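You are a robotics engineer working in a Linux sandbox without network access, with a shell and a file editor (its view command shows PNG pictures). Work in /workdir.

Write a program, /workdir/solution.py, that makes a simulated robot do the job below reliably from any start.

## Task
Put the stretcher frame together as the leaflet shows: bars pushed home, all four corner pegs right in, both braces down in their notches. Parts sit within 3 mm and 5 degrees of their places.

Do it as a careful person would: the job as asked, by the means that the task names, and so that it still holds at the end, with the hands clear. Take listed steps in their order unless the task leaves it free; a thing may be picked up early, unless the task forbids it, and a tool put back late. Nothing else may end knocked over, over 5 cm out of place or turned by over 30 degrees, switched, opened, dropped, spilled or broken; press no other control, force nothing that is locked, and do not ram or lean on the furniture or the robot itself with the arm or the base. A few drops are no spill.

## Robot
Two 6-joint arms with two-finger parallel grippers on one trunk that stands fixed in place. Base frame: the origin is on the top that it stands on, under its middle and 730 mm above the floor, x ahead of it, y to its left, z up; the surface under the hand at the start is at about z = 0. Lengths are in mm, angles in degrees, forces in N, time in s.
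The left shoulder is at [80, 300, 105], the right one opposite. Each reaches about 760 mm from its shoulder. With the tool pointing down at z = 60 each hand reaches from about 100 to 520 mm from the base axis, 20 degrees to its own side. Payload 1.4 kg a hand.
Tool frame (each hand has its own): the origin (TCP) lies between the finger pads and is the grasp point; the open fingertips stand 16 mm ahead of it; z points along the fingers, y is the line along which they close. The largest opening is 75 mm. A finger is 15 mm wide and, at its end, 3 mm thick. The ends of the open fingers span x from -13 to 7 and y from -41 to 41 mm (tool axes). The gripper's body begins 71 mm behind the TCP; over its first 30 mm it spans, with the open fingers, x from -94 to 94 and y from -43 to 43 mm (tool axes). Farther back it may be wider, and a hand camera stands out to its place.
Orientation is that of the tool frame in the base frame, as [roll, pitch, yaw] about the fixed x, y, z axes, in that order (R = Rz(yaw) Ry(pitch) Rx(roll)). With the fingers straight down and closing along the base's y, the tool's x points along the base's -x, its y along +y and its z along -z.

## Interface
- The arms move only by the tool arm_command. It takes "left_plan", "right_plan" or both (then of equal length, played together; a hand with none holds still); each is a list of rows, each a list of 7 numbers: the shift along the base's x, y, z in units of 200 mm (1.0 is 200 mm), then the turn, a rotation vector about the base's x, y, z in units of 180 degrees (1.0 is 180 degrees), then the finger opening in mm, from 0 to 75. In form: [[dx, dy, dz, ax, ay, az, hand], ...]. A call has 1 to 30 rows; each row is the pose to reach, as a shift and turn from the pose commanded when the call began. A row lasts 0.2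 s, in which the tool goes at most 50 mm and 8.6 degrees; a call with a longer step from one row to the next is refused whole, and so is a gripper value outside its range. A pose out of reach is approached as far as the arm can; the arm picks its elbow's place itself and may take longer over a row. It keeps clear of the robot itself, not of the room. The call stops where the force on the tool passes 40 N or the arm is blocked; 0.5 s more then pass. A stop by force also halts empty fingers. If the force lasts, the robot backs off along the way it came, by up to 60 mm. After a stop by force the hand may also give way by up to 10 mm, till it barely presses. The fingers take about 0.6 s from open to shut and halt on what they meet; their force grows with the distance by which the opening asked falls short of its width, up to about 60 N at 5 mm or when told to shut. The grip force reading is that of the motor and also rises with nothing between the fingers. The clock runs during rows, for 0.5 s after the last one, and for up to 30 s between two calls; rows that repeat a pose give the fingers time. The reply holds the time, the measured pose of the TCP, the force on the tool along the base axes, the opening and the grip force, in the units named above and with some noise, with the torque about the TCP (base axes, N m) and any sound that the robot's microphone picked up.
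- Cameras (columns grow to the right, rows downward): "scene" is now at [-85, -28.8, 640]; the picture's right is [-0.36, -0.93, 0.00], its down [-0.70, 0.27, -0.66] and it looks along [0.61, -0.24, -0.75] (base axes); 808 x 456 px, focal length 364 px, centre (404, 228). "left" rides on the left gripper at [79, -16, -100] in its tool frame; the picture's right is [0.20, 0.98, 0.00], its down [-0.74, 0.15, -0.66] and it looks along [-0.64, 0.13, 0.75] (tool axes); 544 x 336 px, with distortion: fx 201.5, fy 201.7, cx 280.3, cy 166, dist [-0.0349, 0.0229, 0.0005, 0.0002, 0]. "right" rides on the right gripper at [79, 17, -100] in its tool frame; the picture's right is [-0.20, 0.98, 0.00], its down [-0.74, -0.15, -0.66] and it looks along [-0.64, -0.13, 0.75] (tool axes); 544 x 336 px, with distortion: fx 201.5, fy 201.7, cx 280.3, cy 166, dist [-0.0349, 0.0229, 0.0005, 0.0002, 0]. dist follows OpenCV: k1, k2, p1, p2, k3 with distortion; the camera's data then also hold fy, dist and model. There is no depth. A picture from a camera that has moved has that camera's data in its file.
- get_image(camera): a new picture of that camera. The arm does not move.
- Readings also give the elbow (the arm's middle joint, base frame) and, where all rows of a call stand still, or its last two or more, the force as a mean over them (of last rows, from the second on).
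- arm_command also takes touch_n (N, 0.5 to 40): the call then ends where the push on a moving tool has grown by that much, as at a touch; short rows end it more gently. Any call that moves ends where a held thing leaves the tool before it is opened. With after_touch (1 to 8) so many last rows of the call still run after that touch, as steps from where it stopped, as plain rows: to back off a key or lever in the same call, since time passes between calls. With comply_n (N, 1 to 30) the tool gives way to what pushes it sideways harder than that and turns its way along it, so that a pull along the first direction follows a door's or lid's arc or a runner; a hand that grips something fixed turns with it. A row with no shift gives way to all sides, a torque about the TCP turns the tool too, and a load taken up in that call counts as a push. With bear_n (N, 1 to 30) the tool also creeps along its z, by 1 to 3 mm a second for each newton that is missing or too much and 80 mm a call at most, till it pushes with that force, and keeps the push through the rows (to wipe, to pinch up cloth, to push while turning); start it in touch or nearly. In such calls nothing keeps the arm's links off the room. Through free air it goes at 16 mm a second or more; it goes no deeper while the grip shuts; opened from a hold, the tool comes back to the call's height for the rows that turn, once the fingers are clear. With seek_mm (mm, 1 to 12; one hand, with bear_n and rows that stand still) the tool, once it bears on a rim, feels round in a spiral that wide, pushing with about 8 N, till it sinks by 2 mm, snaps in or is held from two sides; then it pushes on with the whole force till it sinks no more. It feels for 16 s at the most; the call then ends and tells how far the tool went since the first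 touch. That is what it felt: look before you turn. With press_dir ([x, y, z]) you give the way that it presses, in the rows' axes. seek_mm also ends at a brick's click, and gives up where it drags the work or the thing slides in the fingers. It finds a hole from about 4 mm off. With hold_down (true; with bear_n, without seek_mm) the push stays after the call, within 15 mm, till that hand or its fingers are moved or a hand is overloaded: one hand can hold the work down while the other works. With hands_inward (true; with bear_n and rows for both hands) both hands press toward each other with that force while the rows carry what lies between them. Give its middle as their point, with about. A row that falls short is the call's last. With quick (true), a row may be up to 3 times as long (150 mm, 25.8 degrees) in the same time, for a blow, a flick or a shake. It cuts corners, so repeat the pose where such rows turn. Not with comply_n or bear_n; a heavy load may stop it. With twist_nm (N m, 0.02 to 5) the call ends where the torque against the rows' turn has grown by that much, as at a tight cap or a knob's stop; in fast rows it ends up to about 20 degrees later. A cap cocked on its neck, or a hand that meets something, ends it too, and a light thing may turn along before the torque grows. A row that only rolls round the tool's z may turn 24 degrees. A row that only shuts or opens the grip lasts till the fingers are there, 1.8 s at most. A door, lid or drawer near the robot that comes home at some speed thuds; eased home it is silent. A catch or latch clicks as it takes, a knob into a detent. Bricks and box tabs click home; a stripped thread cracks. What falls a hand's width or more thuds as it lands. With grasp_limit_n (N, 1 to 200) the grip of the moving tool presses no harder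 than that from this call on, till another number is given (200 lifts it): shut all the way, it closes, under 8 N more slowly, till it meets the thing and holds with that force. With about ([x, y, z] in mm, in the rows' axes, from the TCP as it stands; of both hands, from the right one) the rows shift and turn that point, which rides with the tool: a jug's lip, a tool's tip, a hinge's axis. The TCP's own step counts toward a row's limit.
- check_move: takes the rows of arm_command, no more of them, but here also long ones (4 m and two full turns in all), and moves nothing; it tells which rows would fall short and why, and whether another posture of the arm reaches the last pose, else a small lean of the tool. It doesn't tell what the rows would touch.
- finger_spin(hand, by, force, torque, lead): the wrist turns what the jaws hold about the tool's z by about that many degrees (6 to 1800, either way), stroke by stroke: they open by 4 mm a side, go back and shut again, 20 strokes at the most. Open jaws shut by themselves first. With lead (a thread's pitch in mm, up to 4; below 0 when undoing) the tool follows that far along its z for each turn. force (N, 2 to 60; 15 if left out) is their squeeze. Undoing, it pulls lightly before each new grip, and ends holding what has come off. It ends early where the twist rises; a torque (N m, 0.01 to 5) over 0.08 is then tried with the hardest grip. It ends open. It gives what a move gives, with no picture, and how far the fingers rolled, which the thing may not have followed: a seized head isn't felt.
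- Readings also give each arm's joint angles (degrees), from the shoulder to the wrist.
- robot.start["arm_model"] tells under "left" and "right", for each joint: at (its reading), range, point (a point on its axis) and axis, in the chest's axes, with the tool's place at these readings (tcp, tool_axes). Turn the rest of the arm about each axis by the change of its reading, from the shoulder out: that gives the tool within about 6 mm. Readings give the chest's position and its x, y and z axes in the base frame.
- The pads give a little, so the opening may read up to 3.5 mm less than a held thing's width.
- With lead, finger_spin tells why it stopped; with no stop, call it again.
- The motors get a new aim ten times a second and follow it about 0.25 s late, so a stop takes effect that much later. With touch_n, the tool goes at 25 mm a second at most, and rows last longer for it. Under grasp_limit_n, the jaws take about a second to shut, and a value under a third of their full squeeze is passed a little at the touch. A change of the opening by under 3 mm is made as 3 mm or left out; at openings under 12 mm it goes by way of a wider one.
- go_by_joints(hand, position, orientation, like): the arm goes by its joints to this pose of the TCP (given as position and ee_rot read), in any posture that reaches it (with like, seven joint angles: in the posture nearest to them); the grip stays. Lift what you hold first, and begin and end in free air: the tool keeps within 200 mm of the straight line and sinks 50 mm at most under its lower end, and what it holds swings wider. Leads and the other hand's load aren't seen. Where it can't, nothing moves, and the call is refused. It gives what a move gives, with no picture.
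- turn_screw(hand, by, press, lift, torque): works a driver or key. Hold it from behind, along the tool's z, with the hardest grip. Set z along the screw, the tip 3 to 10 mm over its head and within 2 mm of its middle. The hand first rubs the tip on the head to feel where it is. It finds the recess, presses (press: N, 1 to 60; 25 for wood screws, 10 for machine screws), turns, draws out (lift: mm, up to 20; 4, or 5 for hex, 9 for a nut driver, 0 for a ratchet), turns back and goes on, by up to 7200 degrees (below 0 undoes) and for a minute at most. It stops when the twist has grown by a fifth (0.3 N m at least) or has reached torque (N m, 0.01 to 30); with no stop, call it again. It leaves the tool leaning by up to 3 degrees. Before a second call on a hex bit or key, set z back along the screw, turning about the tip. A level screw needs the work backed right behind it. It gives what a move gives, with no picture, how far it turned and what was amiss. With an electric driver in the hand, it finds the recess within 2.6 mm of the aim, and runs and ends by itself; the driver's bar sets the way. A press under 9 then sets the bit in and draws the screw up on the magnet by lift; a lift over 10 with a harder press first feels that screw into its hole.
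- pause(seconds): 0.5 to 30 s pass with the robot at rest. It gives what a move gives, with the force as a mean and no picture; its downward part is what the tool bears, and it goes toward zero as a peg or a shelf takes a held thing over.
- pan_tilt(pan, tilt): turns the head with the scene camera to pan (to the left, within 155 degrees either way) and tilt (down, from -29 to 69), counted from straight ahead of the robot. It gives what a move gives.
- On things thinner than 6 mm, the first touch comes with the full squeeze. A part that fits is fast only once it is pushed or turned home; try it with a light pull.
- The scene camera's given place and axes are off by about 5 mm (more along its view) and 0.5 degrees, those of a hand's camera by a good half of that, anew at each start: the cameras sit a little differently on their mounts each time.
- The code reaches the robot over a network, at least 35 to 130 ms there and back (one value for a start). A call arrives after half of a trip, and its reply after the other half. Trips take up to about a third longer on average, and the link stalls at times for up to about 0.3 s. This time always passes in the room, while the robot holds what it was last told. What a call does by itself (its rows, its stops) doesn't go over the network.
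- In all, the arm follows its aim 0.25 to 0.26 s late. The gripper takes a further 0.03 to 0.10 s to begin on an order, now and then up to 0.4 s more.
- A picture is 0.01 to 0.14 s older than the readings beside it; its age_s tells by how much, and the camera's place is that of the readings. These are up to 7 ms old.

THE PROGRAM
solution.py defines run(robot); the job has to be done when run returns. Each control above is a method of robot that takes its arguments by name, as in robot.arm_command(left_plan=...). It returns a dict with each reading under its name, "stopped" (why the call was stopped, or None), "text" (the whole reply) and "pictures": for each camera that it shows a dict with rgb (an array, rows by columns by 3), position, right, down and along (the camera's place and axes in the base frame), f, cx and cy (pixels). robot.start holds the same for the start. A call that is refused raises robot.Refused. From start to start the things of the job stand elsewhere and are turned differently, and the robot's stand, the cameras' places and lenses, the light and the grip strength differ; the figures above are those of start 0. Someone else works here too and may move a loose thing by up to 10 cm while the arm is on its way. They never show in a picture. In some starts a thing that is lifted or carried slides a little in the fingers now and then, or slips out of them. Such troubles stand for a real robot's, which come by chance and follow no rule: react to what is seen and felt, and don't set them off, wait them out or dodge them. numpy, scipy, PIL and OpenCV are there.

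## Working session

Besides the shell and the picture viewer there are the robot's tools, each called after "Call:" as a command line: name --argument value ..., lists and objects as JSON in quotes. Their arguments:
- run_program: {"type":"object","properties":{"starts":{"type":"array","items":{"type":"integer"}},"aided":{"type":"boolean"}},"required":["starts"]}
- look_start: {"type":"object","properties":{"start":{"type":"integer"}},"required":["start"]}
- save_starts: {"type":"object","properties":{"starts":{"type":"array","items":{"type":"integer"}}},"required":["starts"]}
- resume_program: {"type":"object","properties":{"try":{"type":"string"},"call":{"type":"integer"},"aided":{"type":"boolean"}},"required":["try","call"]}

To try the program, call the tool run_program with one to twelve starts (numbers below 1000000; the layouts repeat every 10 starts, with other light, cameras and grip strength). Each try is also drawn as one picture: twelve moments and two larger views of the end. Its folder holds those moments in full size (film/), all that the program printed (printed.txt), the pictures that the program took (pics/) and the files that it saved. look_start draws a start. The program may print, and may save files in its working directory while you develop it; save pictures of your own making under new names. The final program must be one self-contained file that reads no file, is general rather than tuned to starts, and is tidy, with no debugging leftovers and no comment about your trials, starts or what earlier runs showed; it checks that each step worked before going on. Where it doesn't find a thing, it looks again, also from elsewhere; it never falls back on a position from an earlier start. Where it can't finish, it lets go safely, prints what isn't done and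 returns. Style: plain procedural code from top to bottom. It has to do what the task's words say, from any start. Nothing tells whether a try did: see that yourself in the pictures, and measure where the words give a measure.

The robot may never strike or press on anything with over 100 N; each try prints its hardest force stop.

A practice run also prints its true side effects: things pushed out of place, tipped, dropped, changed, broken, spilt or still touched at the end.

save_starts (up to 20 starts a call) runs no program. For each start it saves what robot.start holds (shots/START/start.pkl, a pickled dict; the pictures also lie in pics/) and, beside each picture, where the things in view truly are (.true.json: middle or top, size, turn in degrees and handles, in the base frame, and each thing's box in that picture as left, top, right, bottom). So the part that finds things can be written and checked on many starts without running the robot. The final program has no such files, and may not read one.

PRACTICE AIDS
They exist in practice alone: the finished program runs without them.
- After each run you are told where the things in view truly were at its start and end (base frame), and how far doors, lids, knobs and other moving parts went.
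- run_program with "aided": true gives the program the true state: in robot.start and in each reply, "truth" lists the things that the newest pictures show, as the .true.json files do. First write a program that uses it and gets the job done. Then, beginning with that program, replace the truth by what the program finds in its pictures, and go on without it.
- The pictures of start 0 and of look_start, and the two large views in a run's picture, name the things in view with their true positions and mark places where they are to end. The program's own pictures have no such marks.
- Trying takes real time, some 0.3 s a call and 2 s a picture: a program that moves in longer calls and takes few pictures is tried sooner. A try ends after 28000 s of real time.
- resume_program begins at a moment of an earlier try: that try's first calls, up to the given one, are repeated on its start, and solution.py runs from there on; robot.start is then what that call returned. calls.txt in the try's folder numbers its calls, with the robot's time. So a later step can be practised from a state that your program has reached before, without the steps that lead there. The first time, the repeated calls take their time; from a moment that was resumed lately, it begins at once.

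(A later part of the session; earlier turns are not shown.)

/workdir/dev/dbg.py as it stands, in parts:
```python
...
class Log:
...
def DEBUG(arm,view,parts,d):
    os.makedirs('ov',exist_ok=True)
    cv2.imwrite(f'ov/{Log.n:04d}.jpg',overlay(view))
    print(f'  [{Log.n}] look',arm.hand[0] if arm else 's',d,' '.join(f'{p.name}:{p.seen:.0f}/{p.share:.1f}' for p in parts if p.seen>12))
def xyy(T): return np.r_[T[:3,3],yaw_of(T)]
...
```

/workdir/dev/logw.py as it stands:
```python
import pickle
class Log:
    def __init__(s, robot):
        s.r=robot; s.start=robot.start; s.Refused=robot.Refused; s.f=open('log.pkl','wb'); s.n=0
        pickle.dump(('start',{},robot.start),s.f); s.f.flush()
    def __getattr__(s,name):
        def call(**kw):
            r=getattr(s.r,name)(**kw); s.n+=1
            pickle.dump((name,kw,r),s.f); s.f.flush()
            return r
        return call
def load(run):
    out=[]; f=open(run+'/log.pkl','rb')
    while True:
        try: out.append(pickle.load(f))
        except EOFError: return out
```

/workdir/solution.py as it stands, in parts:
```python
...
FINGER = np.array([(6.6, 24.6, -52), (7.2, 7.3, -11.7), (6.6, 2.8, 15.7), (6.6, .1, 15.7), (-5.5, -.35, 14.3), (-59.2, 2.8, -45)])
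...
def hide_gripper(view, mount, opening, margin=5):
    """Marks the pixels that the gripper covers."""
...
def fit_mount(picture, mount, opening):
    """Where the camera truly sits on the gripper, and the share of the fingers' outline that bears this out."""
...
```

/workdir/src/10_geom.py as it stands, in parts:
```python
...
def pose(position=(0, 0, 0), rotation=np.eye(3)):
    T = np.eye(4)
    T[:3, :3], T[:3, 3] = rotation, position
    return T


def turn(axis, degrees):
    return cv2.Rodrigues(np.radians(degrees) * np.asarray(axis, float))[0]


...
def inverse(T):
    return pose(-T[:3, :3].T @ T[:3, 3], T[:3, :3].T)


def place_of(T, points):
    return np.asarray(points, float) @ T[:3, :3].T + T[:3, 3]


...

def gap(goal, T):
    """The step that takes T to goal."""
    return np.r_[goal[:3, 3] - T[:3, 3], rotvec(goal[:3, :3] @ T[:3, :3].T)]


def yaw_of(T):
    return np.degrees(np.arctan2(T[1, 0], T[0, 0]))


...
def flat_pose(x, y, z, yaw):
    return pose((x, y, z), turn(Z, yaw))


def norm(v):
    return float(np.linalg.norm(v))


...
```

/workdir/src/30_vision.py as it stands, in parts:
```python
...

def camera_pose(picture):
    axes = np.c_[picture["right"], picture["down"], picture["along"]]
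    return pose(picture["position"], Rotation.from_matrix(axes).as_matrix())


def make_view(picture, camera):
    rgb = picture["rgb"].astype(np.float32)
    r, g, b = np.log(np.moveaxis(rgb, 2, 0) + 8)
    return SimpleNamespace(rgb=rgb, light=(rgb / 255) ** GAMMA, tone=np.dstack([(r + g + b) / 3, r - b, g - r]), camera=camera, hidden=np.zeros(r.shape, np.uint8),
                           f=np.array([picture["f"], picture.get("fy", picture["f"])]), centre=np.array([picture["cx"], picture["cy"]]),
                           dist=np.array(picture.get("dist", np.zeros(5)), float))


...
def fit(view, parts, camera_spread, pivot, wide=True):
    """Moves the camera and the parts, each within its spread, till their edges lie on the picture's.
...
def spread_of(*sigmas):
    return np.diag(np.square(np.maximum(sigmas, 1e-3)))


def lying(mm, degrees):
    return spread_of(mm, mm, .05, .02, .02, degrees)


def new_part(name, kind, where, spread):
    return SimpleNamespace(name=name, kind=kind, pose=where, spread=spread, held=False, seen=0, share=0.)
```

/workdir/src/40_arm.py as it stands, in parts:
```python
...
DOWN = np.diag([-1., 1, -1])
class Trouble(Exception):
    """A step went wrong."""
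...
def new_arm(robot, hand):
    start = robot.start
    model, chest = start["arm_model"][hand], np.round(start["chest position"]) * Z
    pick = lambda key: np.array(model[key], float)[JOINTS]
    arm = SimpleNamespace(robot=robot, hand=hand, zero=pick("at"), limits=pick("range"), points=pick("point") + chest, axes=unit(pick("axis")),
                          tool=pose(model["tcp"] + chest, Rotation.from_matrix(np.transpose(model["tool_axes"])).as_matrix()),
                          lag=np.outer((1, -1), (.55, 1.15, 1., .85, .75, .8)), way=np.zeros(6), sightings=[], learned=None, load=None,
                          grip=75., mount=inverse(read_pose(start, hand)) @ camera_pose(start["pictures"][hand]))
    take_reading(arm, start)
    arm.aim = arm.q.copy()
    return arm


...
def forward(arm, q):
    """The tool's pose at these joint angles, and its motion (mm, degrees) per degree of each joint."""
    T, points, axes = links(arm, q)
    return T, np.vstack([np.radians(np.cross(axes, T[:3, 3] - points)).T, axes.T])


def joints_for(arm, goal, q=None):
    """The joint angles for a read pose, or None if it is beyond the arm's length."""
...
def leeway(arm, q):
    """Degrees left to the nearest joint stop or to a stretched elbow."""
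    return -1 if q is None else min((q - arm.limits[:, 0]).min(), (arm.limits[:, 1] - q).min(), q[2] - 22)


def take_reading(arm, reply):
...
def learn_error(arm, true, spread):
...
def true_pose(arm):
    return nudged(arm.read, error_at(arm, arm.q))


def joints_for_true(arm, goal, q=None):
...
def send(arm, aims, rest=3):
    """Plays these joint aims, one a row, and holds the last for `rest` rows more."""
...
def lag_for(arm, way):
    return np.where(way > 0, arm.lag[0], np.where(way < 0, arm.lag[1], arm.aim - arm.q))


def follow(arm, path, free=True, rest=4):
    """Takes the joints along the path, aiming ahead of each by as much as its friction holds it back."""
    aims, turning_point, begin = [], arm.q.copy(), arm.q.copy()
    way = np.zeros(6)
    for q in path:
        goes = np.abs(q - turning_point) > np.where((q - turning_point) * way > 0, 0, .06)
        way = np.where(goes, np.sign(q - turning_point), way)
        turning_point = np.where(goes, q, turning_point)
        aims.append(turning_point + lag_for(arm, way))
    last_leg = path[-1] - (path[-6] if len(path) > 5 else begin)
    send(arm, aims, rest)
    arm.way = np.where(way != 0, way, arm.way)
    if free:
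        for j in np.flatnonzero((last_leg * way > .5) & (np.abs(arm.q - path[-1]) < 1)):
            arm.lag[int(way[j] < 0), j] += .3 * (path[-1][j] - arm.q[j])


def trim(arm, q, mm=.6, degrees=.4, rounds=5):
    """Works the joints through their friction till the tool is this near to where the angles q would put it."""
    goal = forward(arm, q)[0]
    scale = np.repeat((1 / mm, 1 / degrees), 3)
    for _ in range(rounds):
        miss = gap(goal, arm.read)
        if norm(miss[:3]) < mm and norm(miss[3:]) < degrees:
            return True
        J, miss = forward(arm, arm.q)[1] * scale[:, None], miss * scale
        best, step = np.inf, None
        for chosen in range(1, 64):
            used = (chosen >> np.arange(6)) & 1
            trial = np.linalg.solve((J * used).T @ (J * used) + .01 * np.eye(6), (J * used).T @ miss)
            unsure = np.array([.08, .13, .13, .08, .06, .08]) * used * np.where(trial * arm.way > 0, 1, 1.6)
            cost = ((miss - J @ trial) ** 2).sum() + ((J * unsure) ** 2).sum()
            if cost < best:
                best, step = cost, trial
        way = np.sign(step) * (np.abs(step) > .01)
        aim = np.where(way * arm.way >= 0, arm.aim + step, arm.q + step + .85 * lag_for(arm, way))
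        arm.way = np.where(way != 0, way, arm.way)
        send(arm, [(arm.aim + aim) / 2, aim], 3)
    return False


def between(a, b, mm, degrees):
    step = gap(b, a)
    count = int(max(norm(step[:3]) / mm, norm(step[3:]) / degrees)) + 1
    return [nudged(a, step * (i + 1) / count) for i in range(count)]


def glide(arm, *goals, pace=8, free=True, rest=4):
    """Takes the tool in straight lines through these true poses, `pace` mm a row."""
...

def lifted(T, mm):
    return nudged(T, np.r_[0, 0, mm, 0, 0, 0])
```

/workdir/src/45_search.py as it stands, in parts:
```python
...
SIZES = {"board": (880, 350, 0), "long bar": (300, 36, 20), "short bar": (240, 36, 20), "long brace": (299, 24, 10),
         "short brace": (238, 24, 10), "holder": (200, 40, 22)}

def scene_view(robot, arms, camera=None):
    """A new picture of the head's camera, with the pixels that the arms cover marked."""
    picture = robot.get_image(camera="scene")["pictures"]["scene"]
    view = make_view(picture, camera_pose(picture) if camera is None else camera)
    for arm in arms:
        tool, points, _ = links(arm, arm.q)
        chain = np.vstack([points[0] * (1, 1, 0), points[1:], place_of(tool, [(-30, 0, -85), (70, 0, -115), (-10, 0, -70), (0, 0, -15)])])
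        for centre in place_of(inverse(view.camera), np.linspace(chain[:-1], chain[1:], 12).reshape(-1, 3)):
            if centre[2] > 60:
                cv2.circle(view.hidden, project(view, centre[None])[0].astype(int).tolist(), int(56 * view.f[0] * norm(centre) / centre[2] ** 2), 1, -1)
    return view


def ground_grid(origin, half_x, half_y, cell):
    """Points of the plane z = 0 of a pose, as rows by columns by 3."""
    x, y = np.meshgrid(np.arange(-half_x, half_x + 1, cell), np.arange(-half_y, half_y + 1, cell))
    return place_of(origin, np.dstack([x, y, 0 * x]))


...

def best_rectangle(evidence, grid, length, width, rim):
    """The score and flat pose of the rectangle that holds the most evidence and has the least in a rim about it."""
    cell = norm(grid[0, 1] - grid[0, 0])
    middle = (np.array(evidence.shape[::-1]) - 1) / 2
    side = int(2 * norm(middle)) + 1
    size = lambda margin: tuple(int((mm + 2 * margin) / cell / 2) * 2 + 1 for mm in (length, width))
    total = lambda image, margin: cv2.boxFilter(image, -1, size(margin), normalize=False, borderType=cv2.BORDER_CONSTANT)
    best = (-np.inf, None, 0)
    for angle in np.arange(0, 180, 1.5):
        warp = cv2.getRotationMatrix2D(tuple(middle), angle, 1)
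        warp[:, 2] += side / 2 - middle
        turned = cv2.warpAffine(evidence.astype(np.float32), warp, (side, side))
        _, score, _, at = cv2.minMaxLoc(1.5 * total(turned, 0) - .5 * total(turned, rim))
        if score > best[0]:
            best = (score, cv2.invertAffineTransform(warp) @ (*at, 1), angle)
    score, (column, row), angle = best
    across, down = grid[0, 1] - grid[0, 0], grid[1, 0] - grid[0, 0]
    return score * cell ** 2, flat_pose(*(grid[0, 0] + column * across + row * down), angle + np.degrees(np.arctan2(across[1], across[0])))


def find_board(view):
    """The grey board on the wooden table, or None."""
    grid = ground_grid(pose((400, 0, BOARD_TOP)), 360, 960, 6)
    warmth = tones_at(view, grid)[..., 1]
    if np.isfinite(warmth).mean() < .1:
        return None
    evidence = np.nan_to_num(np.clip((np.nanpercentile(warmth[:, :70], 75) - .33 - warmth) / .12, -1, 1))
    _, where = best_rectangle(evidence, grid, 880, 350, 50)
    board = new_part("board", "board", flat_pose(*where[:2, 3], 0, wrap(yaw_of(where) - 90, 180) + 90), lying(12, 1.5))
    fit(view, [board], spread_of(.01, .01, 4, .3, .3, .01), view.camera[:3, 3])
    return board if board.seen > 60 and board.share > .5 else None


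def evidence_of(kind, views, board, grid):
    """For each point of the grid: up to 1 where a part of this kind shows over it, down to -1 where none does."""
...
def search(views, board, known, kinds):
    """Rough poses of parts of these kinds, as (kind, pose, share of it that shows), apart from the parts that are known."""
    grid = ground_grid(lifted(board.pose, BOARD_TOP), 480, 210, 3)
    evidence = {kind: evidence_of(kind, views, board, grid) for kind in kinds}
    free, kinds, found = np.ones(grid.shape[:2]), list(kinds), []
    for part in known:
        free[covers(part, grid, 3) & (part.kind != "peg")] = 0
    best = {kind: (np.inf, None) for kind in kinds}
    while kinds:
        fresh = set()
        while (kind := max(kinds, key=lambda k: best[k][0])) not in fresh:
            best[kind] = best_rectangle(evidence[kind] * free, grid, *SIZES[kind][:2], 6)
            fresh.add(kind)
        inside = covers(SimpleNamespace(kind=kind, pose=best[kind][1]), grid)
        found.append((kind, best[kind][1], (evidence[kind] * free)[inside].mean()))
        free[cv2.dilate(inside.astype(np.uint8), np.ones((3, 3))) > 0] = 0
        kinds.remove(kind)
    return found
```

View /workdir/tmp/m.png

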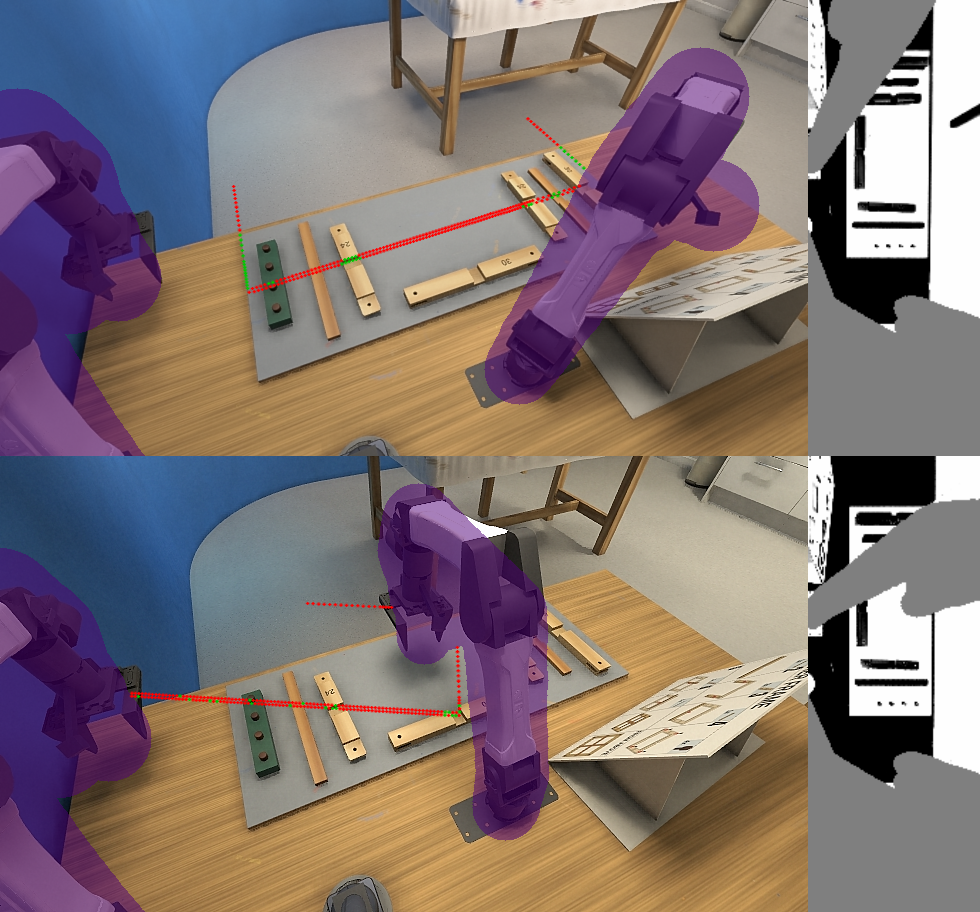

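```bash
cd /workdir && python3 - <<'E'
s=open('src/45_search.py').read()
s=s.replace('''def best_rectangle(evidence, grid, length, width, rim):
    """The score and flat pose of the rectangle that holds the most evidence and has the least in a rim about it."""''','''def best_rectangle(evidence, grid, length, width, weights):
    """The score and flat pose of the best rectangle; `weights` tells what the evidence within each margin about it counts."""''')
s=s.replace("cv2.minMaxLoc(1.5 * total(turned, 0) - .5 * total(turned, rim))","cv2.minMaxLoc(sum(weight * total(turned, margin) for margin, weight in weights.items()))")
s=s.replace("best_rectangle(evidence, grid, 880, 350, 50)","best_rectangle(evidence, grid, *SIZES[\"board\"][:2], {-24: -1, 0: 2, 24: -1})")
s=s.replace("*SIZES[kind][:2], 6)","*SIZES[kind][:2], {0: 1.5, 6: -.5})")
open('src/45_search.py','w').write(s)
E
cd dev && python3 t11.py $(seq 0 19)
```

```text
0 2.9s bd(5,-8,0.2|1.0 0.9 0) lr(1,1,0.3|0.9 1.0 1) le(0,2,0.0|1.0 1.0 3) sr(0,2,0.0|0.9 0.9 5) lr(-26,152,-3.1|0.6 0.4 1) sr(125,-149,2.7|0.7 0.5 4) hr(-0,1,0.1|0.4 1.0 1) se(5,-0,-0.2|0.6 1.0 4)
1 3.3s bd(6,-1,-0.1|1.0 0.8 0) lr(134,305,89.8|0.4 0.4 5) sr(1,1,-0.2|0.9 1.0 1) lr(1,-1,-0.4|0.6 0.8 5) sr(-119,-192,87.4|0.6 0.6 4) hr(1,2,-0.2|0.4 1.0 3) le(19,-612,-5.5|0.2 0.9 3) se(-28,-94,0.4|0.2 0.9 3)
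2 3.7s bd(6,-8,0.3|1.0 1.0 0) sr(-0,1,0.2|0.9 0.9 2) le(0,1,0.2|1.0 1.0 1) lr(0,-1,0.1|0.6 1.0 3) lr(-0,1,0.3|0.5 1.0 2) hr(-0,1,0.3|0.4 1.0 1) se(-1,-4,-2.8|0.3 0.9 4) sr(-0,1,0.2|0.0 0.9 2)
3 3.4s bd(2,0,0.2|1.0 0.9 0) lr(125,306,-90.0|0.4 0.4 7) sr(1,-0,-0.0|0.9 0.9 1) lr(1,-1,0.0|0.6 0.7 4) sr(-115,-196,87.5|0.6 0.7 5) hr(1,1,-0.1|0.4 1.0 2) le(3,-694,1.1|0.3 0.8 4) se(-0,-1,-0.2|0.3 1.0 4)
4 3.1s bd(9,-1,0.1|1.0 1.0 0) sr(0,1,0.0|0.9 1.0 3) le(1,1,-0.1|0.9 1.0 2) lr(1,-1,-0.1|0.6 1.0 3) lr(0,0,0.1|0.5 1.0 2) hr(1,1,0.0|0.4 1.0 1) se(1,-2,-0.8|0.3 1.0 3) sr(0,1,0.0|0.0 1.0 3)
5 3.1s bd(-1,-4,-0.0|1.0 0.9 0) lr(1,1,-0.0|0.9 0.9 0) le(5,0,-0.1|1.0 1.0 1) sr(4,-0,-0.1|0.8 0.8 2) sr(1,-1,-0.2|0.8 0.9 4) lr(0,-1,-0.3|0.6 0.8 8) se(1,-1,-0.1|0.8 1.0 2) hr(5,1,-0.1|0.3 1.0 2)
6 3.1s bd(3,-8,-0.2|1.0 0.9 0) sr(2,0,-0.4|0.9 1.0 1) lr(123,309,89.6|0.4 0.4 6) lr(-1,-1,-0.4|0.7 0.8 4) sr(-111,-197,87.2|0.6 0.6 4) hr(3,1,-0.4|0.4 1.0 2) le(10,-688,-0.1|0.2 0.6 10) se(-2,-1,-0.6|0.3 1.0 4)
7 2.8s bd(4,8,-0.1|1.0 1.0 0) lr(0,-1,-0.1|0.9 0.9 2) lr(130,293,89.9|0.4 0.4 10) sr(1,-0,0.1|0.9 0.9 1) sr(1,-1,-0.1|0.8 0.9 2) hr(1,1,0.0|0.4 1.0 2) le(-28,-599,-1.0|0.4 0.9 5) se(35,-68,-0.2|0.4 0.5 8)
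8 2.8s bd(12,3,1.2|1.0 0.9 0) lr(0,-1,1.1|0.9 1.0 2) sr(-2,-0,1.0|0.9 0.9 1) lr(111,307,-89.0|0.4 0.4 8) sr(3,-0,0.7|0.8 1.0 2) le(-18,-600,1.0|0.7 1.0 2) hr(-2,1,1.0|0.4 1.0 2) se(63,-68,1.4|0.7 0.3 4)
9 3.1s bd(6,-3,-0.1|1.0 1.0 0) lr(-0,-0,-0.2|0.9 0.9 1) le(2,0,-0.2|1.0 1.0 2) sr(2,-0,-0.2|0.8 0.9 3) hr(2,1,-0.2|0.4 1.0 1) se(2,-1,-0.9|0.5 1.0 4) lr(-29,150,-2.2|0.1 0.6 2) sr(2,-0,-0.2|0.0 0.9 3)
10 2.8s bd(-5,4,0.2|1.0 0.9 0) lr(1,-2,0.1|0.8 1.0 3) sr(1,-0,0.2|0.9 1.0 1) lr(128,306,-89.9|0.4 0.5 8) sr(2,-1,0.2|0.7 1.0 2) hr(1,1,0.2|0.4 1.0 2) le(-28,-601,0.0|0.4 0.9 5) se(150,-97,-16.0|0.7 0.3 4)
11 3.0s bd(-10,7,-0.3|1.0 0.8 0) lr(-0,-1,-0.1|0.8 1.0 2) le(3,-0,-0.3|1.0 1.0 1) sr(2,-0,-0.3|0.9 1.0 1) lr(1,-0,-0.4|0.5 1.0 2) hr(3,1,-0.2|0.4 0.9 2) se(-1,-1,0.0|0.5 1.0 1) sr(2,-0,-0.3|0.0 1.0 1)
12 2.9s bd(1,1,0.7|1.0 1.0 0) sr(-1,0,0.6|0.9 1.0 1) lr(124,308,-89.5|0.4 0.5 6) lr(2,-1,0.4|0.6 0.8 4) sr(-114,-194,88.2|0.6 0.6 2) hr(-1,1,0.6|0.4 1.0 2) le(9,-690,0.8|0.3 0.6 9) se(1,-2,0.2|0.3 0.9 4)
13 2.9s bd(5,-0,0.1|1.0 1.0 0) sr(0,1,-0.1|0.9 1.0 3) lr(114,307,89.8|0.4 0.4 6) lr(1,-1,-0.3|0.6 0.9 5) sr(-115,-196,87.8|0.7 0.6 4) hr(0,1,-0.1|0.4 1.0 1) le(1,-692,0.1|0.1 0.2 7) se(1,-5,-3.4|0.3 1.0 7)
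14 3.1s bd(1,-3,0.1|1.0 0.9 0) sr(0,1,-0.0|0.9 1.0 3) le(0,1,-0.1|0.9 1.0 2) lr(1,-1,0.0|0.6 0.9 3) lr(0,0,0.1|0.5 1.0 2) hr(0,1,-0.0|0.4 1.0 1) se(1,-2,-0.7|0.3 1.0 4) sr(0,1,-0.0|0.0 1.0 3)
15 2.8s bd(0,-4,0.3|1.0 0.9 0) lr(0,-0,0.2|0.9 1.0 1) le(3,0,0.2|1.0 1.0 2) sr(2,-0,0.2|0.9 1.0 4) lr(1,-1,0.2|0.6 0.9 8) sr(1,-1,0.4|0.7 0.9 3) se(1,-1,0.2|0.9 1.0 4) hr(3,1,0.2|0.4 1.0 1)
16 2.2s bd(-1,-2,-0.4|1.0 1.0 0) sr(2,1,-0.5|0.9 1.0 3) lr(110,309,89.4|0.4 0.3 6) lr(0,1,-0.4|0.5 0.9 3) sr(-34,-152,2.5|0.6 0.5 9) hr(4,1,-0.5|0.4 1.0 1) le(39,-601,-0.7|0.2 1.0 6) se(-40,-95,0.4|0.1 0.6 4)
17 2.2s bd(3,-4,-0.1|1.0 0.9 0) lr(0,1,-0.2|0.9 0.9 1) sr(1,1,-0.3|0.9 0.9 4) le(1,1,-0.4|1.0 1.0 1) lr(-30,151,-3.2|0.6 0.6 5) sr(143,-151,0.7|0.6 0.5 3) hr(2,1,-0.3|0.4 1.0 1) se(1,-1,-0.6|0.5 1.0 3)
18 2.0s bd(-1,-2,0.2|1.0 0.9 0) lr(1,1,0.3|0.9 1.0 2) sr(1,1,0.2|0.9 0.9 5) le(2,1,0.1|0.9 1.0 3) sr(1,-0,0.2|0.8 1.0 2) lr(1,-1,0.0|0.6 1.0 11) se(1,-1,0.1|0.8 1.0 2) hr(3,1,0.2|0.4 1.0 1)
19 2.6s bd(-3,1,-0.1|1.0 0.9 0) lr(1,0,-0.0|0.8 0.9 2) sr(1,1,0.0|0.9 0.9 4) lr(126,307,89.9|0.4 0.4 9) sr(0,2,0.1|0.5 1.0 6) hr(2,1,-0.2|0.4 1.0 0) le(185,-98,90.0|0.0 0.4 9) se(-114,332,88.5|0.1 0.8 5)
```

View /workdir/tmp/m.png

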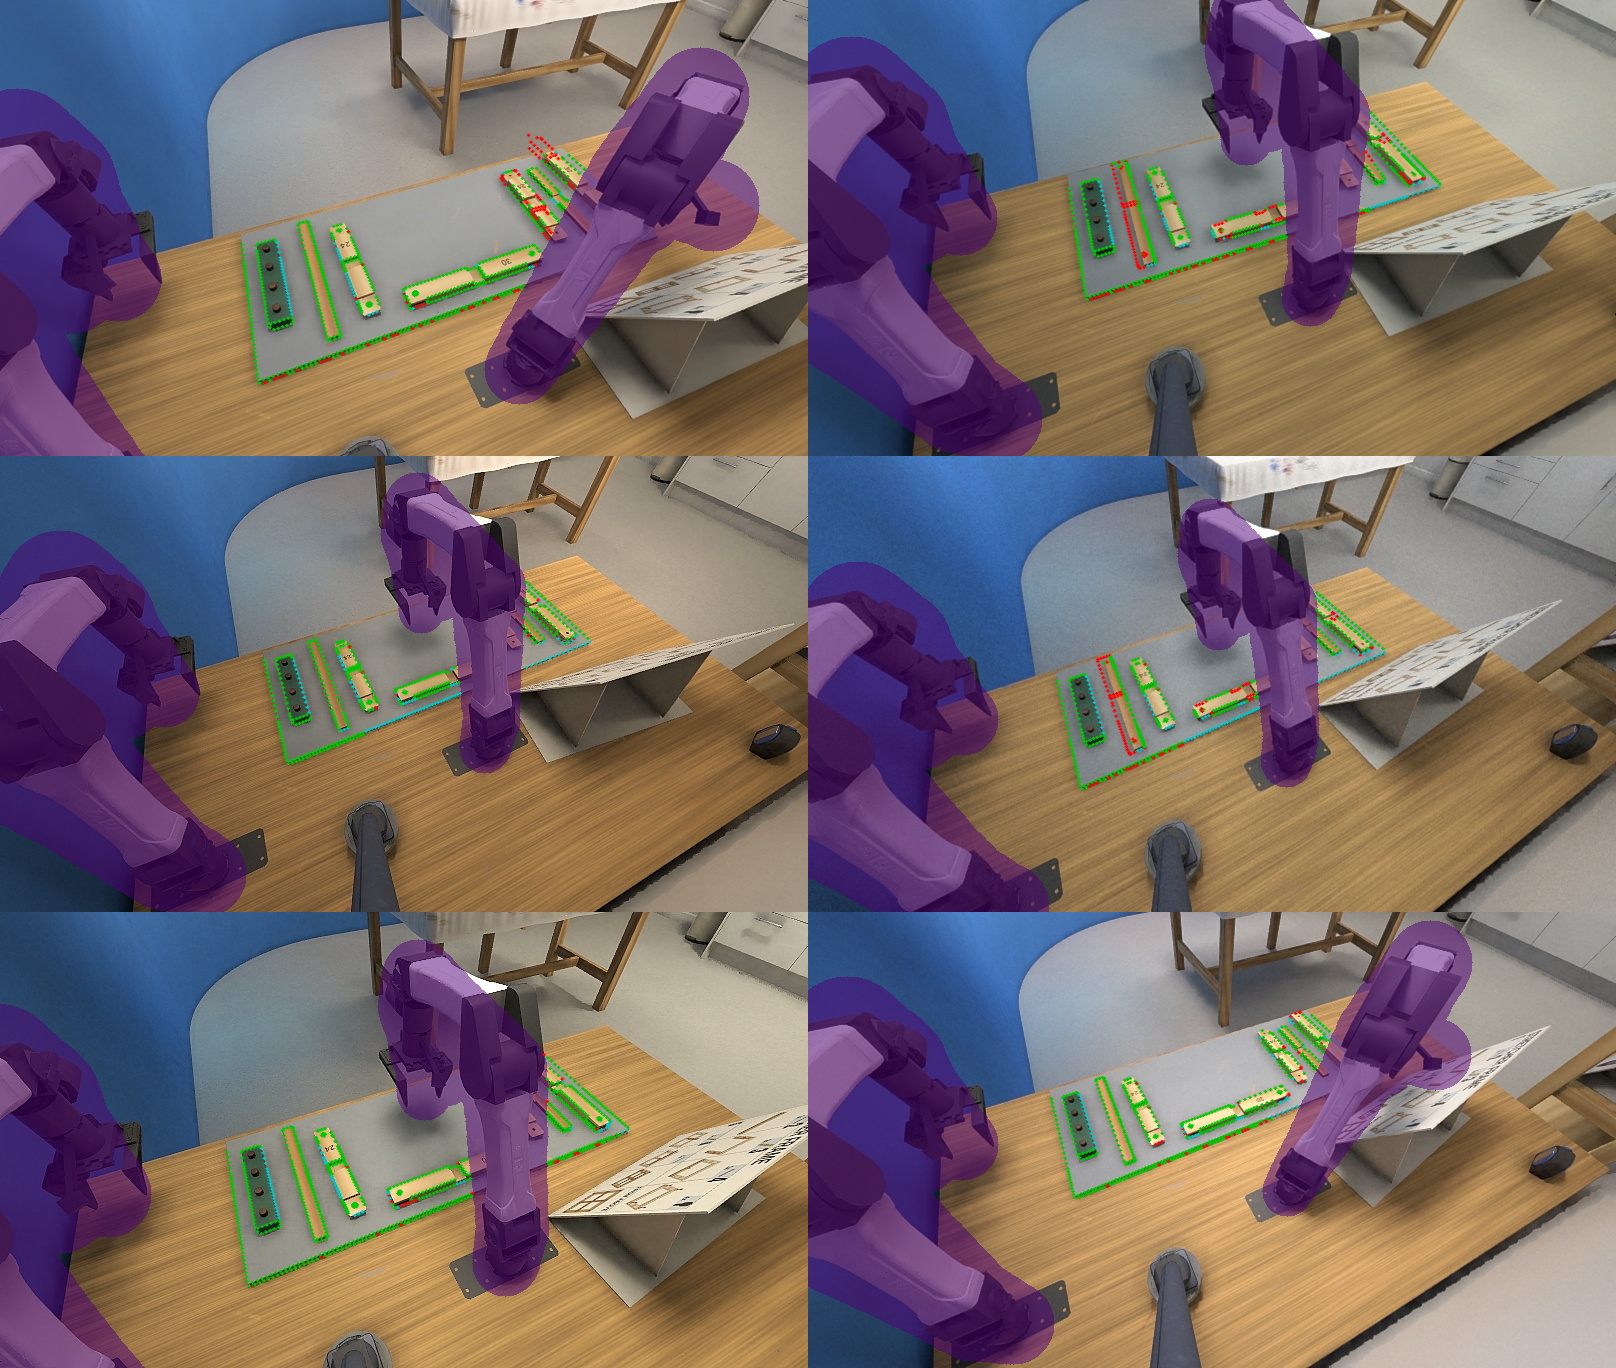

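```bash
cd /workdir/dev && cat > t12.py <<'E'
from dv import *
ims=[]
for i in (1,8):
    s=pickle.load(open(f'/workdir/shots/{i}/start.pkl','rb'))
    R=SimpleNamespace(start=s,get_image=lambda camera:s)
    arms=[new_arm(R,h) for h in ('left','right')]
    view=scene_view(R,arms); board=find_board(view)
    grid = ground_grid(lifted(board.pose, BOARD_TOP), 480, 210, 3)
    col=[]
    for k in ('long bar','long brace','holder'):
        e=evidence_of(k,[view],board,grid); sc,T=best_rectangle(e,grid,*SIZES[k][:2],{0: 1.5, 6: -.5}); print(k,sc,T[:3,3],yaw_of(T))
        col.append(cv2.resize(((e+1)*127).astype(np.uint8),None,fx=2,fy=2,interpolation=0))
    ims.append(np.vstack(col))
cv2.imwrite('/workdir/tmp/m.png',np.hstack(ims))
E
python3 t12.py
```

```text
long bar 8040.3453369143035 [386.26 -13.26  12.  ] 178.86571239787096
long brace 6108.33142089862 [395.2  -16.44  12.  ] 178.86571239787096
holder 4363.971679687631 [402.92  70.42  12.  ] 178.86571239787096
long bar 9939.557373047921 [ 305.85 -295.81   12.  ] 91.17571499230894
long brace 6175.073364258462 [425.6    9.71  12.  ] -178.8242850076911
holder 4410.391113281714 [435.88  93.94  12.  ] -178.8242850076911
```

View /workdir/tmp/m.png

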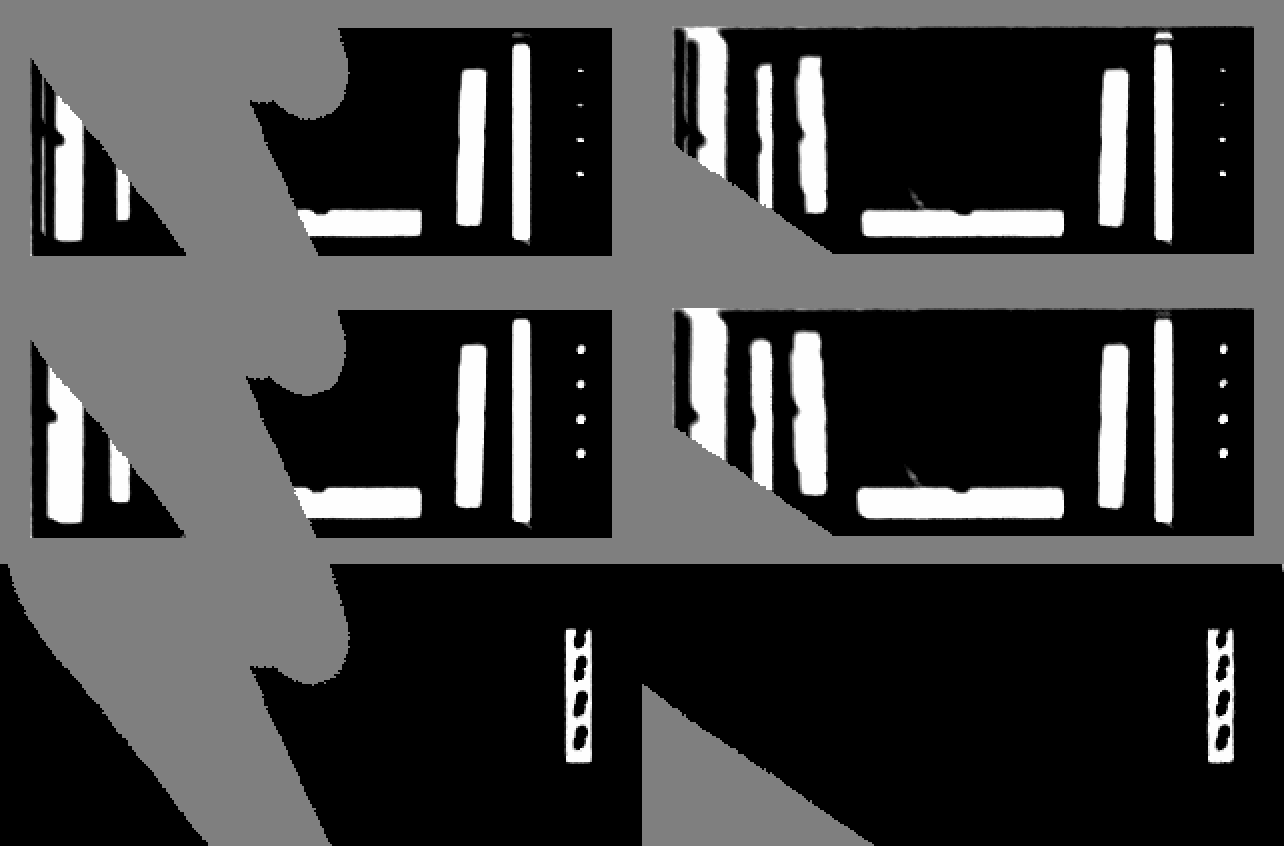

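```bash
cd /workdir && python3 - <<'E'
s=open('src/45_search.py').read()
s=s.replace("tuple(int((mm + 2 * margin) / cell / 2) * 2 + 1 for mm in (length, width))","tuple(2 * round((mm / 2 + margin) / cell) for mm in (length, width))")
s=s.replace("cv2.invertAffineTransform(warp) @ (*at, 1)","cv2.invertAffineTransform(warp) @ (at[0] - .5, at[1] - .5, 1)")
s=s.replace('''        chain = np.vstack([points[0] * (1, 1, 0), points[1:], place_of(tool, [(-30, 0, -85), (70, 0, -115), (-10, 0, -70), (0, 0, -15)])])
''','''        chain = np.vstack([points[0] * (1, 1, 0), points[1:], place_of(tool, [(-30, 0, -85), (70, 0, -115), (-10, 0, -70), (0, 0, -15)])])
        if arm.load and arm.load.kind != "peg":
            chain = np.vstack([chain, place_of(tool @ arm.in_hand, [(-120, 0, 0), (120, 0, 0)])])
''')
s=s.replace("def scene_view(robot, arms, camera=None):","def scene_view(robot, arms):").replace("camera_pose(picture) if camera is None else camera","camera_pose(picture)")
open('src/45_search.py','w').write(s)

s=open('src/40_arm.py').read()
old=s[s.index("def trim(arm"):s.index("def between(")]
new='''def trim(arm, q, slack, point=(0, 0, 0), rounds=5):
    """Works the joints through their friction till a point of the tool is within `slack` (3 mm, 3 degrees) of where the angles q put it."""
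    goal = forward(arm, q)[0] @ pose(point)
    for _ in range(rounds):
        miss = gap(goal, arm.read @ pose(point)) / slack
        if max(norm(miss[:3]), norm(miss[3:])) < 1 or np.abs(arm.aim - arm.q).max() > 3:
            return
        J = forward(arm, arm.q)[1]
        J[:3] += np.radians(np.cross(J[3:].T, arm.read[:3, :3] @ point)).T
        J /= np.array(slack)[:, None]
        best, step = np.inf, None
        for chosen in range(1, 64):
            used = (chosen >> np.arange(6)) & 1
            trial = np.linalg.solve((J * used).T @ (J * used) + .05 * np.eye(6), (J * used).T @ miss)
            unsure = np.array([.08, .13, .13, .08, .06, .08]) * used * np.where(trial * arm.way > 0, 1, 1.6)
            cost = ((miss - J @ trial) ** 2).sum() + ((J * unsure) ** 2).sum()
            if cost < best:
                best, step = cost, trial
        way = np.sign(step) * (np.abs(step) > .01)
        aim = np.where(way * arm.way >= 0, arm.aim + step, arm.q + step + .85 * lag_for(arm, way))
        aim = np.where(way != 0, aim, arm.aim - .35 * (arm.aim - arm.q - arm.lag.mean(0)) * (arm.way != 0))
        arm.way = way
        send(arm, [(arm.aim + aim) / 2, aim], 3)


'''
# keep the earlier, simpler rule for joints that are left alone
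new=new.replace("        aim = np.where(way != 0, aim, arm.aim - .35 * (arm.aim - arm.q - arm.lag.mean(0)) * (arm.way != 0))\n        arm.way = way\n","        arm.way = np.where(way != 0, way, arm.way)\n")
s=s.replace(old,new)
old=s[s.index("def between("):]
new='''def glide(arm, goal, pace=8, free=True):
    """Takes the tool in a straight line to a true pose, `pace` mm a row; gives the joint angles that belong to it."""
    end = joints_for_true(arm, goal)
    if leeway(arm, end) < 0:
        raise Trouble(f"the arm can't reach {goal[:3, 3].round()}")
    last = forward(arm, end)[0]
    count = int(max(norm(last[:3, 3] - arm.read[:3, 3]), 3 * np.abs(end - arm.q).max()) / pace) + 1
    path = []
    for q, position in zip(np.linspace(arm.q, end, count + 1)[1:], np.linspace(arm.read[:3, 3], last[:3, 3], count + 1)[1:]):
        straight = joints_for(arm, pose(position, forward(arm, q)[0][:3, :3]), q)
        path.append(q if leeway(arm, straight) < 0 else straight)
    follow(arm, path, free)
    return end


def set_grip(arm, opening):
    if opening != arm.grip:
        arm.grip = float(opening)
        send(arm, [], 5)


def take_up_aim(arm):
    """Brings the arm's commanded pose, which no reading tells, to a known one just above where the tool is."""
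    for rise in (6, 2, 0):
        T = lifted(arm.read, rise)
        q = joints_for(arm, T, arm.q)
        if leeway(arm, q) > 0:
            angles = Rotation.from_matrix(T[:3, :3]).as_euler("xyz", degrees=True)
            take_reading(arm, arm.robot.go_by_joints(hand=arm.hand, position=T[:3, 3].tolist(), orientation=angles.tolist()))
            arm.aim = q
            return
'''
s=s.replace(old,new)
s=s.replace("sightings=[], learned=None, load=None,","sightings=[], learned=None, load=None, in_hand=None,")
open('src/40_arm.py','w').write(s)
s=open('src/10_geom.py').read()
s=s.replace('''def gap(goal''','''def lifted(T, mm):
    return pose(mm * Z) @ T


def gap(goal''')
open('src/10_geom.py','w').write(s)
s=open('src/30_vision.py').read()
s=s.replace("held=False, seen=0, share=0.)","held=False, lost=False, seen=0, share=0.)")
open('src/30_vision.py','w').write(s)
E
cat > src/50_look.py <<'E'


# ---------------------------------------------------------------- keeping track of the parts

KINDS = ["long bar", "long bar", "short bar", "short bar", "long brace", "short brace", "holder"]
PEG_SOCKETS = (-75, -25, 25, 75)
SCENE_SPREAD = spread_of(.01, .01, 4, .3, .3, .01)


def look(work, *needed):
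    """Fits the parts to a new picture of the hand's camera, and so learns where the hand truly is."""
    arm = work.arm
    picture, tool = arm.robot.get_image(camera=arm.hand)["pictures"][arm.hand], true_pose(arm)
    if arm.load:
        arm.load.pose, arm.load.spread = tool @ arm.in_hand, spread_of(1, 1, 1, 1, 1, 1)
    for part in work.parts[1:]:
        part.spread = part.spread + lying(.2, .08)
    before = {id(part): (part.pose, part.spread) for part in work.parts}
    doubt = spread_of(4, 4, 3, 1.2, 1.2, 1.2) if len(arm.sightings) > 2 else spread_of(8, 8, 6, 3, 3, 4)
    parts = [part for part in work.parts if not part.lost]
    for _ in range(2):
        view = make_view(picture, tool @ arm.mount)
        hide_gripper(view, arm.mount, arm.opening)
        spread = fit(view, parts, doubt, tool[:3, 3])
        DEBUG(arm, view, parts, gap(view.camera @ inverse(arm.mount), tool))
        astray = [part for part in parts[1:] if part.seen > 20 and part.share < .55]
        if not astray:
            break
        for part in parts:
            part.pose, part.spread = before[id(part)]
        parts = [part for part in parts if not any(part is other for other in astray)]
        for part in astray:
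            part.lost = part.seen > 50 or any(part is other for other in needed)
    if sum(part.seen * part.share for part in parts if not part.held) < 40:
        raise Trouble("the hand's camera shows too little of what should be there")
    seen = view.camera @ inverse(arm.mount)
    learn_error(arm, seen, spread)
    if arm.load:
        arm.in_hand = inverse(seen) @ arm.load.pose
    for part in needed:
        if part.lost:
            raise Trouble(f"the {part.name} isn't where it was")
    return view


def post(work, bearing, reach=330, height=135):
    """The tool pointing down, high over the board, at this bearing from the arm's foot."""
    R = turn(Z, bearing)
    return pose(work.arm.points[0] * (1, 1, 0) + R @ (reach, 0, height), R @ DOWN)


def scene_views(work):
    """Pictures of the head's camera with the arm to one side and then to the other, so that one shows what the other hides."""
    arm, views = work.arm, []
    for bearing in sorted((-42, 42), key=lambda b: abs(b - arm.q[0])):
        glide(arm, post(work, bearing), 30)
        views.append(scene_view(arm.robot, work.arms))
    return views


def find_parts(work, kinds):
    """Searches the board for parts of these kinds; gives those that were found."""
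    views = scene_views(work)
    known = [part for part in work.parts if not part.lost and not part.held]
    for view in views:
        fit(view, [SimpleNamespace(**vars(part)) for part in known], spread_of(5, 5, 6, .5, .5, .5), view.camera[:3, 3])
    found = [new_part(kind, kind, where, lying(4, 1.5)) for kind, where, shows in search(views, work.board, known[1:], kinds) if shows > .25]
    matches = np.zeros((len(found), 2))
    for view in views:
        fit(view, [SimpleNamespace(**vars(part)) for part in known] + found, spread_of(.5, .5, .5, .05, .05, .05), view.camera[:3, 3], False)
        matches += np.reshape([(part.seen, part.seen * part.share) for part in found], (-1, 2))
        DEBUG(None, view, found, 0)
    for part in found:
        part.spread = lying(2.5, .8)
    return [part for part, (seen, matched) in zip(found, matches) if seen > 25 and matched > .6 * seen]
E
cat > src/60_hand.py <<'E'


# ---------------------------------------------------------------- taking and setting down

ROUGH, FINE = (1.5, 1.5, 1.2, 1, 1, 1), (.7, .7, .7, .5, .5, .4)
CLEAR = 50  # fingertips this high over the board pass over everything


def grasp_pose(along, tilt, tips):
    """The tool on a part, its camera toward the part's -x, leaning by `tilt`, with the fingertips `tips` over the part's underside."""
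    R = turn(Y, -tilt) @ DOWN
    return pose((along, 0, tips - min((R @ FINGER[3:5].T)[2])), R)


def reach_to(arm, *poses):
    """The least leeway that the joints have in these true poses."""
    least = np.inf
    for T in poses:
        least = min(least, leeway(arm, joints_for_true(arm, T)))
        if least < 0:
            break
    return least


def go(work, goal, pace=8, slack=None, point=(0, 0, 0)):
    q = glide(work.arm, goal, pace)
    if slack:
        trim(work.arm, q, slack, point)


def rise(work, mm):
    """Lifts the tool by so much, or as far as the arm can."""
    here = true_pose(work.arm)
    for part_way in np.linspace(mm, 0, 8)[:-1]:
        if reach_to(work.arm, lifted(here, part_way)) > 1:
            return go(work, lifted(here, part_way), 10)


def servo(work, aim, needed, slack, point=(0, 0, 0), rounds=4, pace=8):
    """Brings the tool to the pose that `aim` gives for the parts as last seen; looks and corrects till it is within the slack."""
    arm = work.arm
    for _ in range(rounds):
        if norm(gap(aim(), true_pose(arm))[:3]) > 3:
            go(work, aim(), pace)
        trim(arm, joints_for_true(arm, aim(), arm.q), slack, point)
        look(work, *needed)
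        miss = gap(aim() @ pose(point), true_pose(arm) @ pose(point)) / slack
        if max(norm(miss[:3]), norm(miss[3:])) < 1.3:
            return True
    return False


def take_hold(work, part, least, most):
    """Shuts the fingers on a part that is between these widths."""
    arm = work.arm
    set_grip(arm, 0)
    if not least < arm.opening < most:
        part.lost = True
        raise Trouble(f"the fingers missed the {part.name}")
    arm.load, part.held, arm.in_hand = part, True, inverse(true_pose(arm)) @ part.pose


def let_go(work, opening):
    arm, part = work.arm, work.arm.load
    set_grip(arm, opening)
    if part:
        part.pose = true_pose(arm) @ arm.in_hand
        arm.load, part.held = None, False
E
cat > dev/e2.py <<'E'

def start_work(robot):
    arms=[new_arm(robot,h) for h in ('left','right')]
    view=scene_view(robot,arms); board=find_board(view); board.spread=lying(.001,.001)
    arm=min(arms,key=lambda a:norm(a.points[0]-board.pose[:3,3]))
    arm.mount,s=fit_mount(robot.start['pictures'][arm.hand],arm.mount,75)
    work=SimpleNamespace(arm=arm,arms=arms,board=board,parts=[board])
    take_up_aim(arm)
    found=find_parts(work,KINDS); work.parts+=found
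    holder=[p for p in found if p.kind=='holder'][0]
    work.pegs=[new_part('peg%d'%i,'peg',holder.pose@pose((x,0,22.5)),lying(2.5,.01)) for i,x in enumerate(PEG_SOCKETS)]
    work.parts+=work.pegs
    return work

def run(robot):
    robot=Log(robot); work=start_work(robot); arm=work.arm
    for p in work.parts: print(p.name,xyy(p.pose))
    look(work)
    A=min((p for p in work.parts if p.kind=='long bar'),key=lambda p:p.pose[0,3])
    for peg,hole in zip(sorted(work.pegs,key=lambda p:p.pose[0,3])[:2],(1,-1)):
        def G(where,tilt=20):
            b=np.degrees(np.arctan2(*(where-arm.points[0])[1::-1]))
            return flat_pose(*where,b)@grasp_pose(-4,tilt,2)
        set_grip(arm,40)
        go(work,lifted(G(peg.pose[:3,3]),45),25); look(work,peg)
        servo(work,lambda:lifted(G(peg.pose[:3,3]),16),[peg],ROUGH)
        print(servo(work,lambda:G(peg.pose[:3,3]),[peg],FINE))
        take_hold(work,peg,5,20); print('opening',arm.opening); look(work)
        for h in (8,8,20): go(work,lifted(true_pose(arm),h),4); print(arm.force,arm.opening); look(work); print(gap(inverse(arm.in_hand),np.eye(4)))
        hole=A.pose@pose((132*hole*np.sign(A.pose[1,0]),0,20.5))
        b=np.degrees(np.arctan2(*(hole[:3,3]-arm.points[0])[1::-1]))
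        local=inverse(A.pose)@hole
        def aim(h):
            u=(true_pose(arm)@arm.in_hand)[:3,2]
            R=turn(Z,b)@turn(Y,-20)@DOWN
            return pose((A.pose@local)[:3,3]+(h+19)*Z-R@place_of(arm.in_hand,(0,0,-19))-19*Z,R)
        def tip(): return place_of(inverse(A.pose@local)@peg.pose,(0,0,-19))
        go(work,aim(35),25); look(work)
        P=place_of(arm.in_hand,(0,0,-19))
        print(servo(work,lambda:aim(3),[A],(.4,.4,1,2,2,3),P),tip())
        for h in (0,-4,-10,-19,-23):
            glide(arm,aim(h),2,False); look(work); print('tip',h,tip(),arm.force,arm.aim-arm.q)
        let_go(work,40); peg.spread=spread_of(1,1,2,1,1,.01); rise(work,30); look(work); print('tip',tip()); rise(work,20)
E
cat src/[0-9]*.py dev/dbg.py dev/e2.py > solution.py; cd dev; python3 t11.py 0 1 8 10 | cut -c1-250
```

```text
0 2.9s bd(5,-8,0.2|1.0 0.9 0) lr(1,1,0.3|1.0 0.9 3) sr(0,2,0.0|0.9 0.9 4) le(0,2,0.0|1.0 1.0 2) lr(-25,152,-2.8|0.6 0.5 2) sr(123,-150,1.0|0.7 0.5 4) hr(-0,1,0.1|0.3 1.0 3) se(4,-0,-0.2|0.6 1.0 3)
1 3.2s bd(7,-0,-0.1|1.0 0.8 0) sr(2,0,-0.3|0.9 1.0 2) le(2,0,-0.2|1.0 1.0 3) lr(1,-1,-0.4|0.6 0.8 2) lr(1,1,-0.2|0.6 0.9 2) hr(2,2,-0.2|0.3 1.0 1) se(-27,-94,0.6|0.3 0.9 3) sr(-14,-59,1.9|0.1 0.5 6)
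8 2.5s bd(11,3,1.2|1.0 0.9 0) lr(0,-1,1.1|1.0 0.9 1) sr(-2,-0,1.0|0.9 0.9 2) sr(4,-0,1.0|0.8 1.0 2) le(-3,0,1.0|1.0 1.0 1) lr(95,1,-0.5|0.8 0.5 1) se(5,-0,1.2|0.9 1.0 2) hr(-2,1,1.0|0.3 1.0 1)
10 3.0s bd(-4,5,0.2|1.0 0.9 0) lr(1,-2,0.1|1.0 1.0 1) sr(1,-1,0.2|0.9 1.0 3) le(1,-0,0.1|1.0 1.0 3) lr(-27,149,-2.3|0.6 0.6 5) hr(1,1,0.2|0.3 1.0 1) sr(40,-148,0.5|0.5 0.5 2) se(3,-2,0.1|0.5 1.0 2)
```

Call:
run_program --starts '[1]'

```text
start 1: the program crashed; ended at 21 s after 10 calls; force stops 0; side effects: none; picture: runs/012_start1/film.png
truly, at the start (base frame, mm): long stretcher bar middle [251.0, -314.0, 23.0], turned 89.0 degrees; long stretcher bar middle [369.0, -691.0, 23.0], turned 180.0 degrees; short stretcher bar middle [382.0, -542.0, 23.0], turned 87.0 degrees; short stretcher bar middle [371.0, -91.0, 23.0], turned 91.0 degrees; short cross brace middle [371.0, -616.0, 18.0], turned 179.0 degrees; long cross brace middle [382.0, -16.0, 18.0], turned 179.0 degrees; corner peg middle [469.0, 67.0, 32.0], turned 89.0 degrees; corner peg middle [419.0, 68.0, 32.0], turned 89.0 degrees; corner peg middle [369.0, 69.0, 32.0], turned 89.0 degrees; corner peg middle [319.0, 70.0, 32.0], turned 89.0 degrees; work board middle [376.0, -316.0, 6.0], turned 89.0 degrees; peg holder middle [394.0, 68.0, 24.0], turned 89.0 degrees
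truly, at the end (base frame, mm): long stretcher bar middle [251.0, -314.0, 23.0], turned 89.0 degrees; long stretcher bar middle [369.0, -691.0, 23.0], turned 180.0 degrees; short stretcher bar middle [382.0, -542.0, 23.0], turned 87.0 degrees; short stretcher bar middle [371.0, -91.0, 23.0], turned 91.0 degrees; short cross brace middle [371.0, -616.0, 18.0], turned 179.0 degrees; long cross brace middle [382.0, -16.0, 18.0], turned 179.0 degrees; corner peg middle [469.0, 67.0, 32.0], turned 89.0 degrees; corner peg middle [419.0, 68.0, 32.0], turned 89.0 degrees; corner peg middle [369.0, 69.0, 32.0], turned 89.0 degrees; corner peg middle [319.0, 70.0, 32.0], turned 89.0 degrees; peg holder middle [394.0, 68.0, 24.0], turned 89.0 degrees; work board middle [376.0, -316.0, 6.0], turned 89.0 degrees
  [6] look s 0 long bar:84/0.9 long bar:46/0.9 short bar:21/1.0 short bar:26/0.9 long brace:60/1.0 short brace:55/1.0 holder:39/1.0
  [6] look s 0 long bar:92/0.9 short bar:62/1.0 short bar:28/1.0 long brace:91/1.0 holder:39/1.0
board [ 383.1 -316.1   -0.    88.9]
long bar [ 377.6 -692.    12.   179.6]
long bar [ 259.  -313.5   12.    88.9]
short bar [ 379.8  -90.6   12.  -179.3]
short bar [ 390.9 -542.5   12.   176.2]
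long brace [390.9 -15.7  12.  178.7]
short brace [ 379.4 -617.1   12.   178.5]
holder [402.9  69.4  12.  178.8]
peg0 [477.9  67.8  34.5 178.8]
peg1 [427.9  68.8  34.5 178.8]
peg2 [377.9  69.9  34.5 178.8]
peg3 [327.9  70.9  34.5 178.8]
  [7] look r [ 5.9  6.1 -1.9  1.   1.9  3.2] board:71/1.0 long bar:154/1.0 long bar:15/1.0 short bar:112/1.0 short brace:115/0.9
  [10] look r [20.2 -5.6 -0.4 -3.2 -2.  -1.1] board:67/1.0 short bar:85/1.0 long brace:82/1.0 holder:145/0.5 peg0:26/0.9 peg1:24/0.9 peg2:36/1.0 peg3:46/0.1
  [10] look r [23.5 -5.5 -1.1 -3.1 -1.6 -0.7] board:67/1.0 short bar:87/1.0 long brace:83/1.0 peg0:31/0.7 peg1:33/0.7 peg2:44/0.7
Traceback (most recent call last):
  File "solution.py", line 966, in run
    go(work,lifted(G(peg.pose[:3,3]),45),25); look(work,peg)
                                              ~~~~^^^^^^^^^^
  File "solution.py", line 803, in look
    raise Trouble(f"the {part.name} isn't where it was")
<run_path>.Trouble: the peg3 isn't where it was
```

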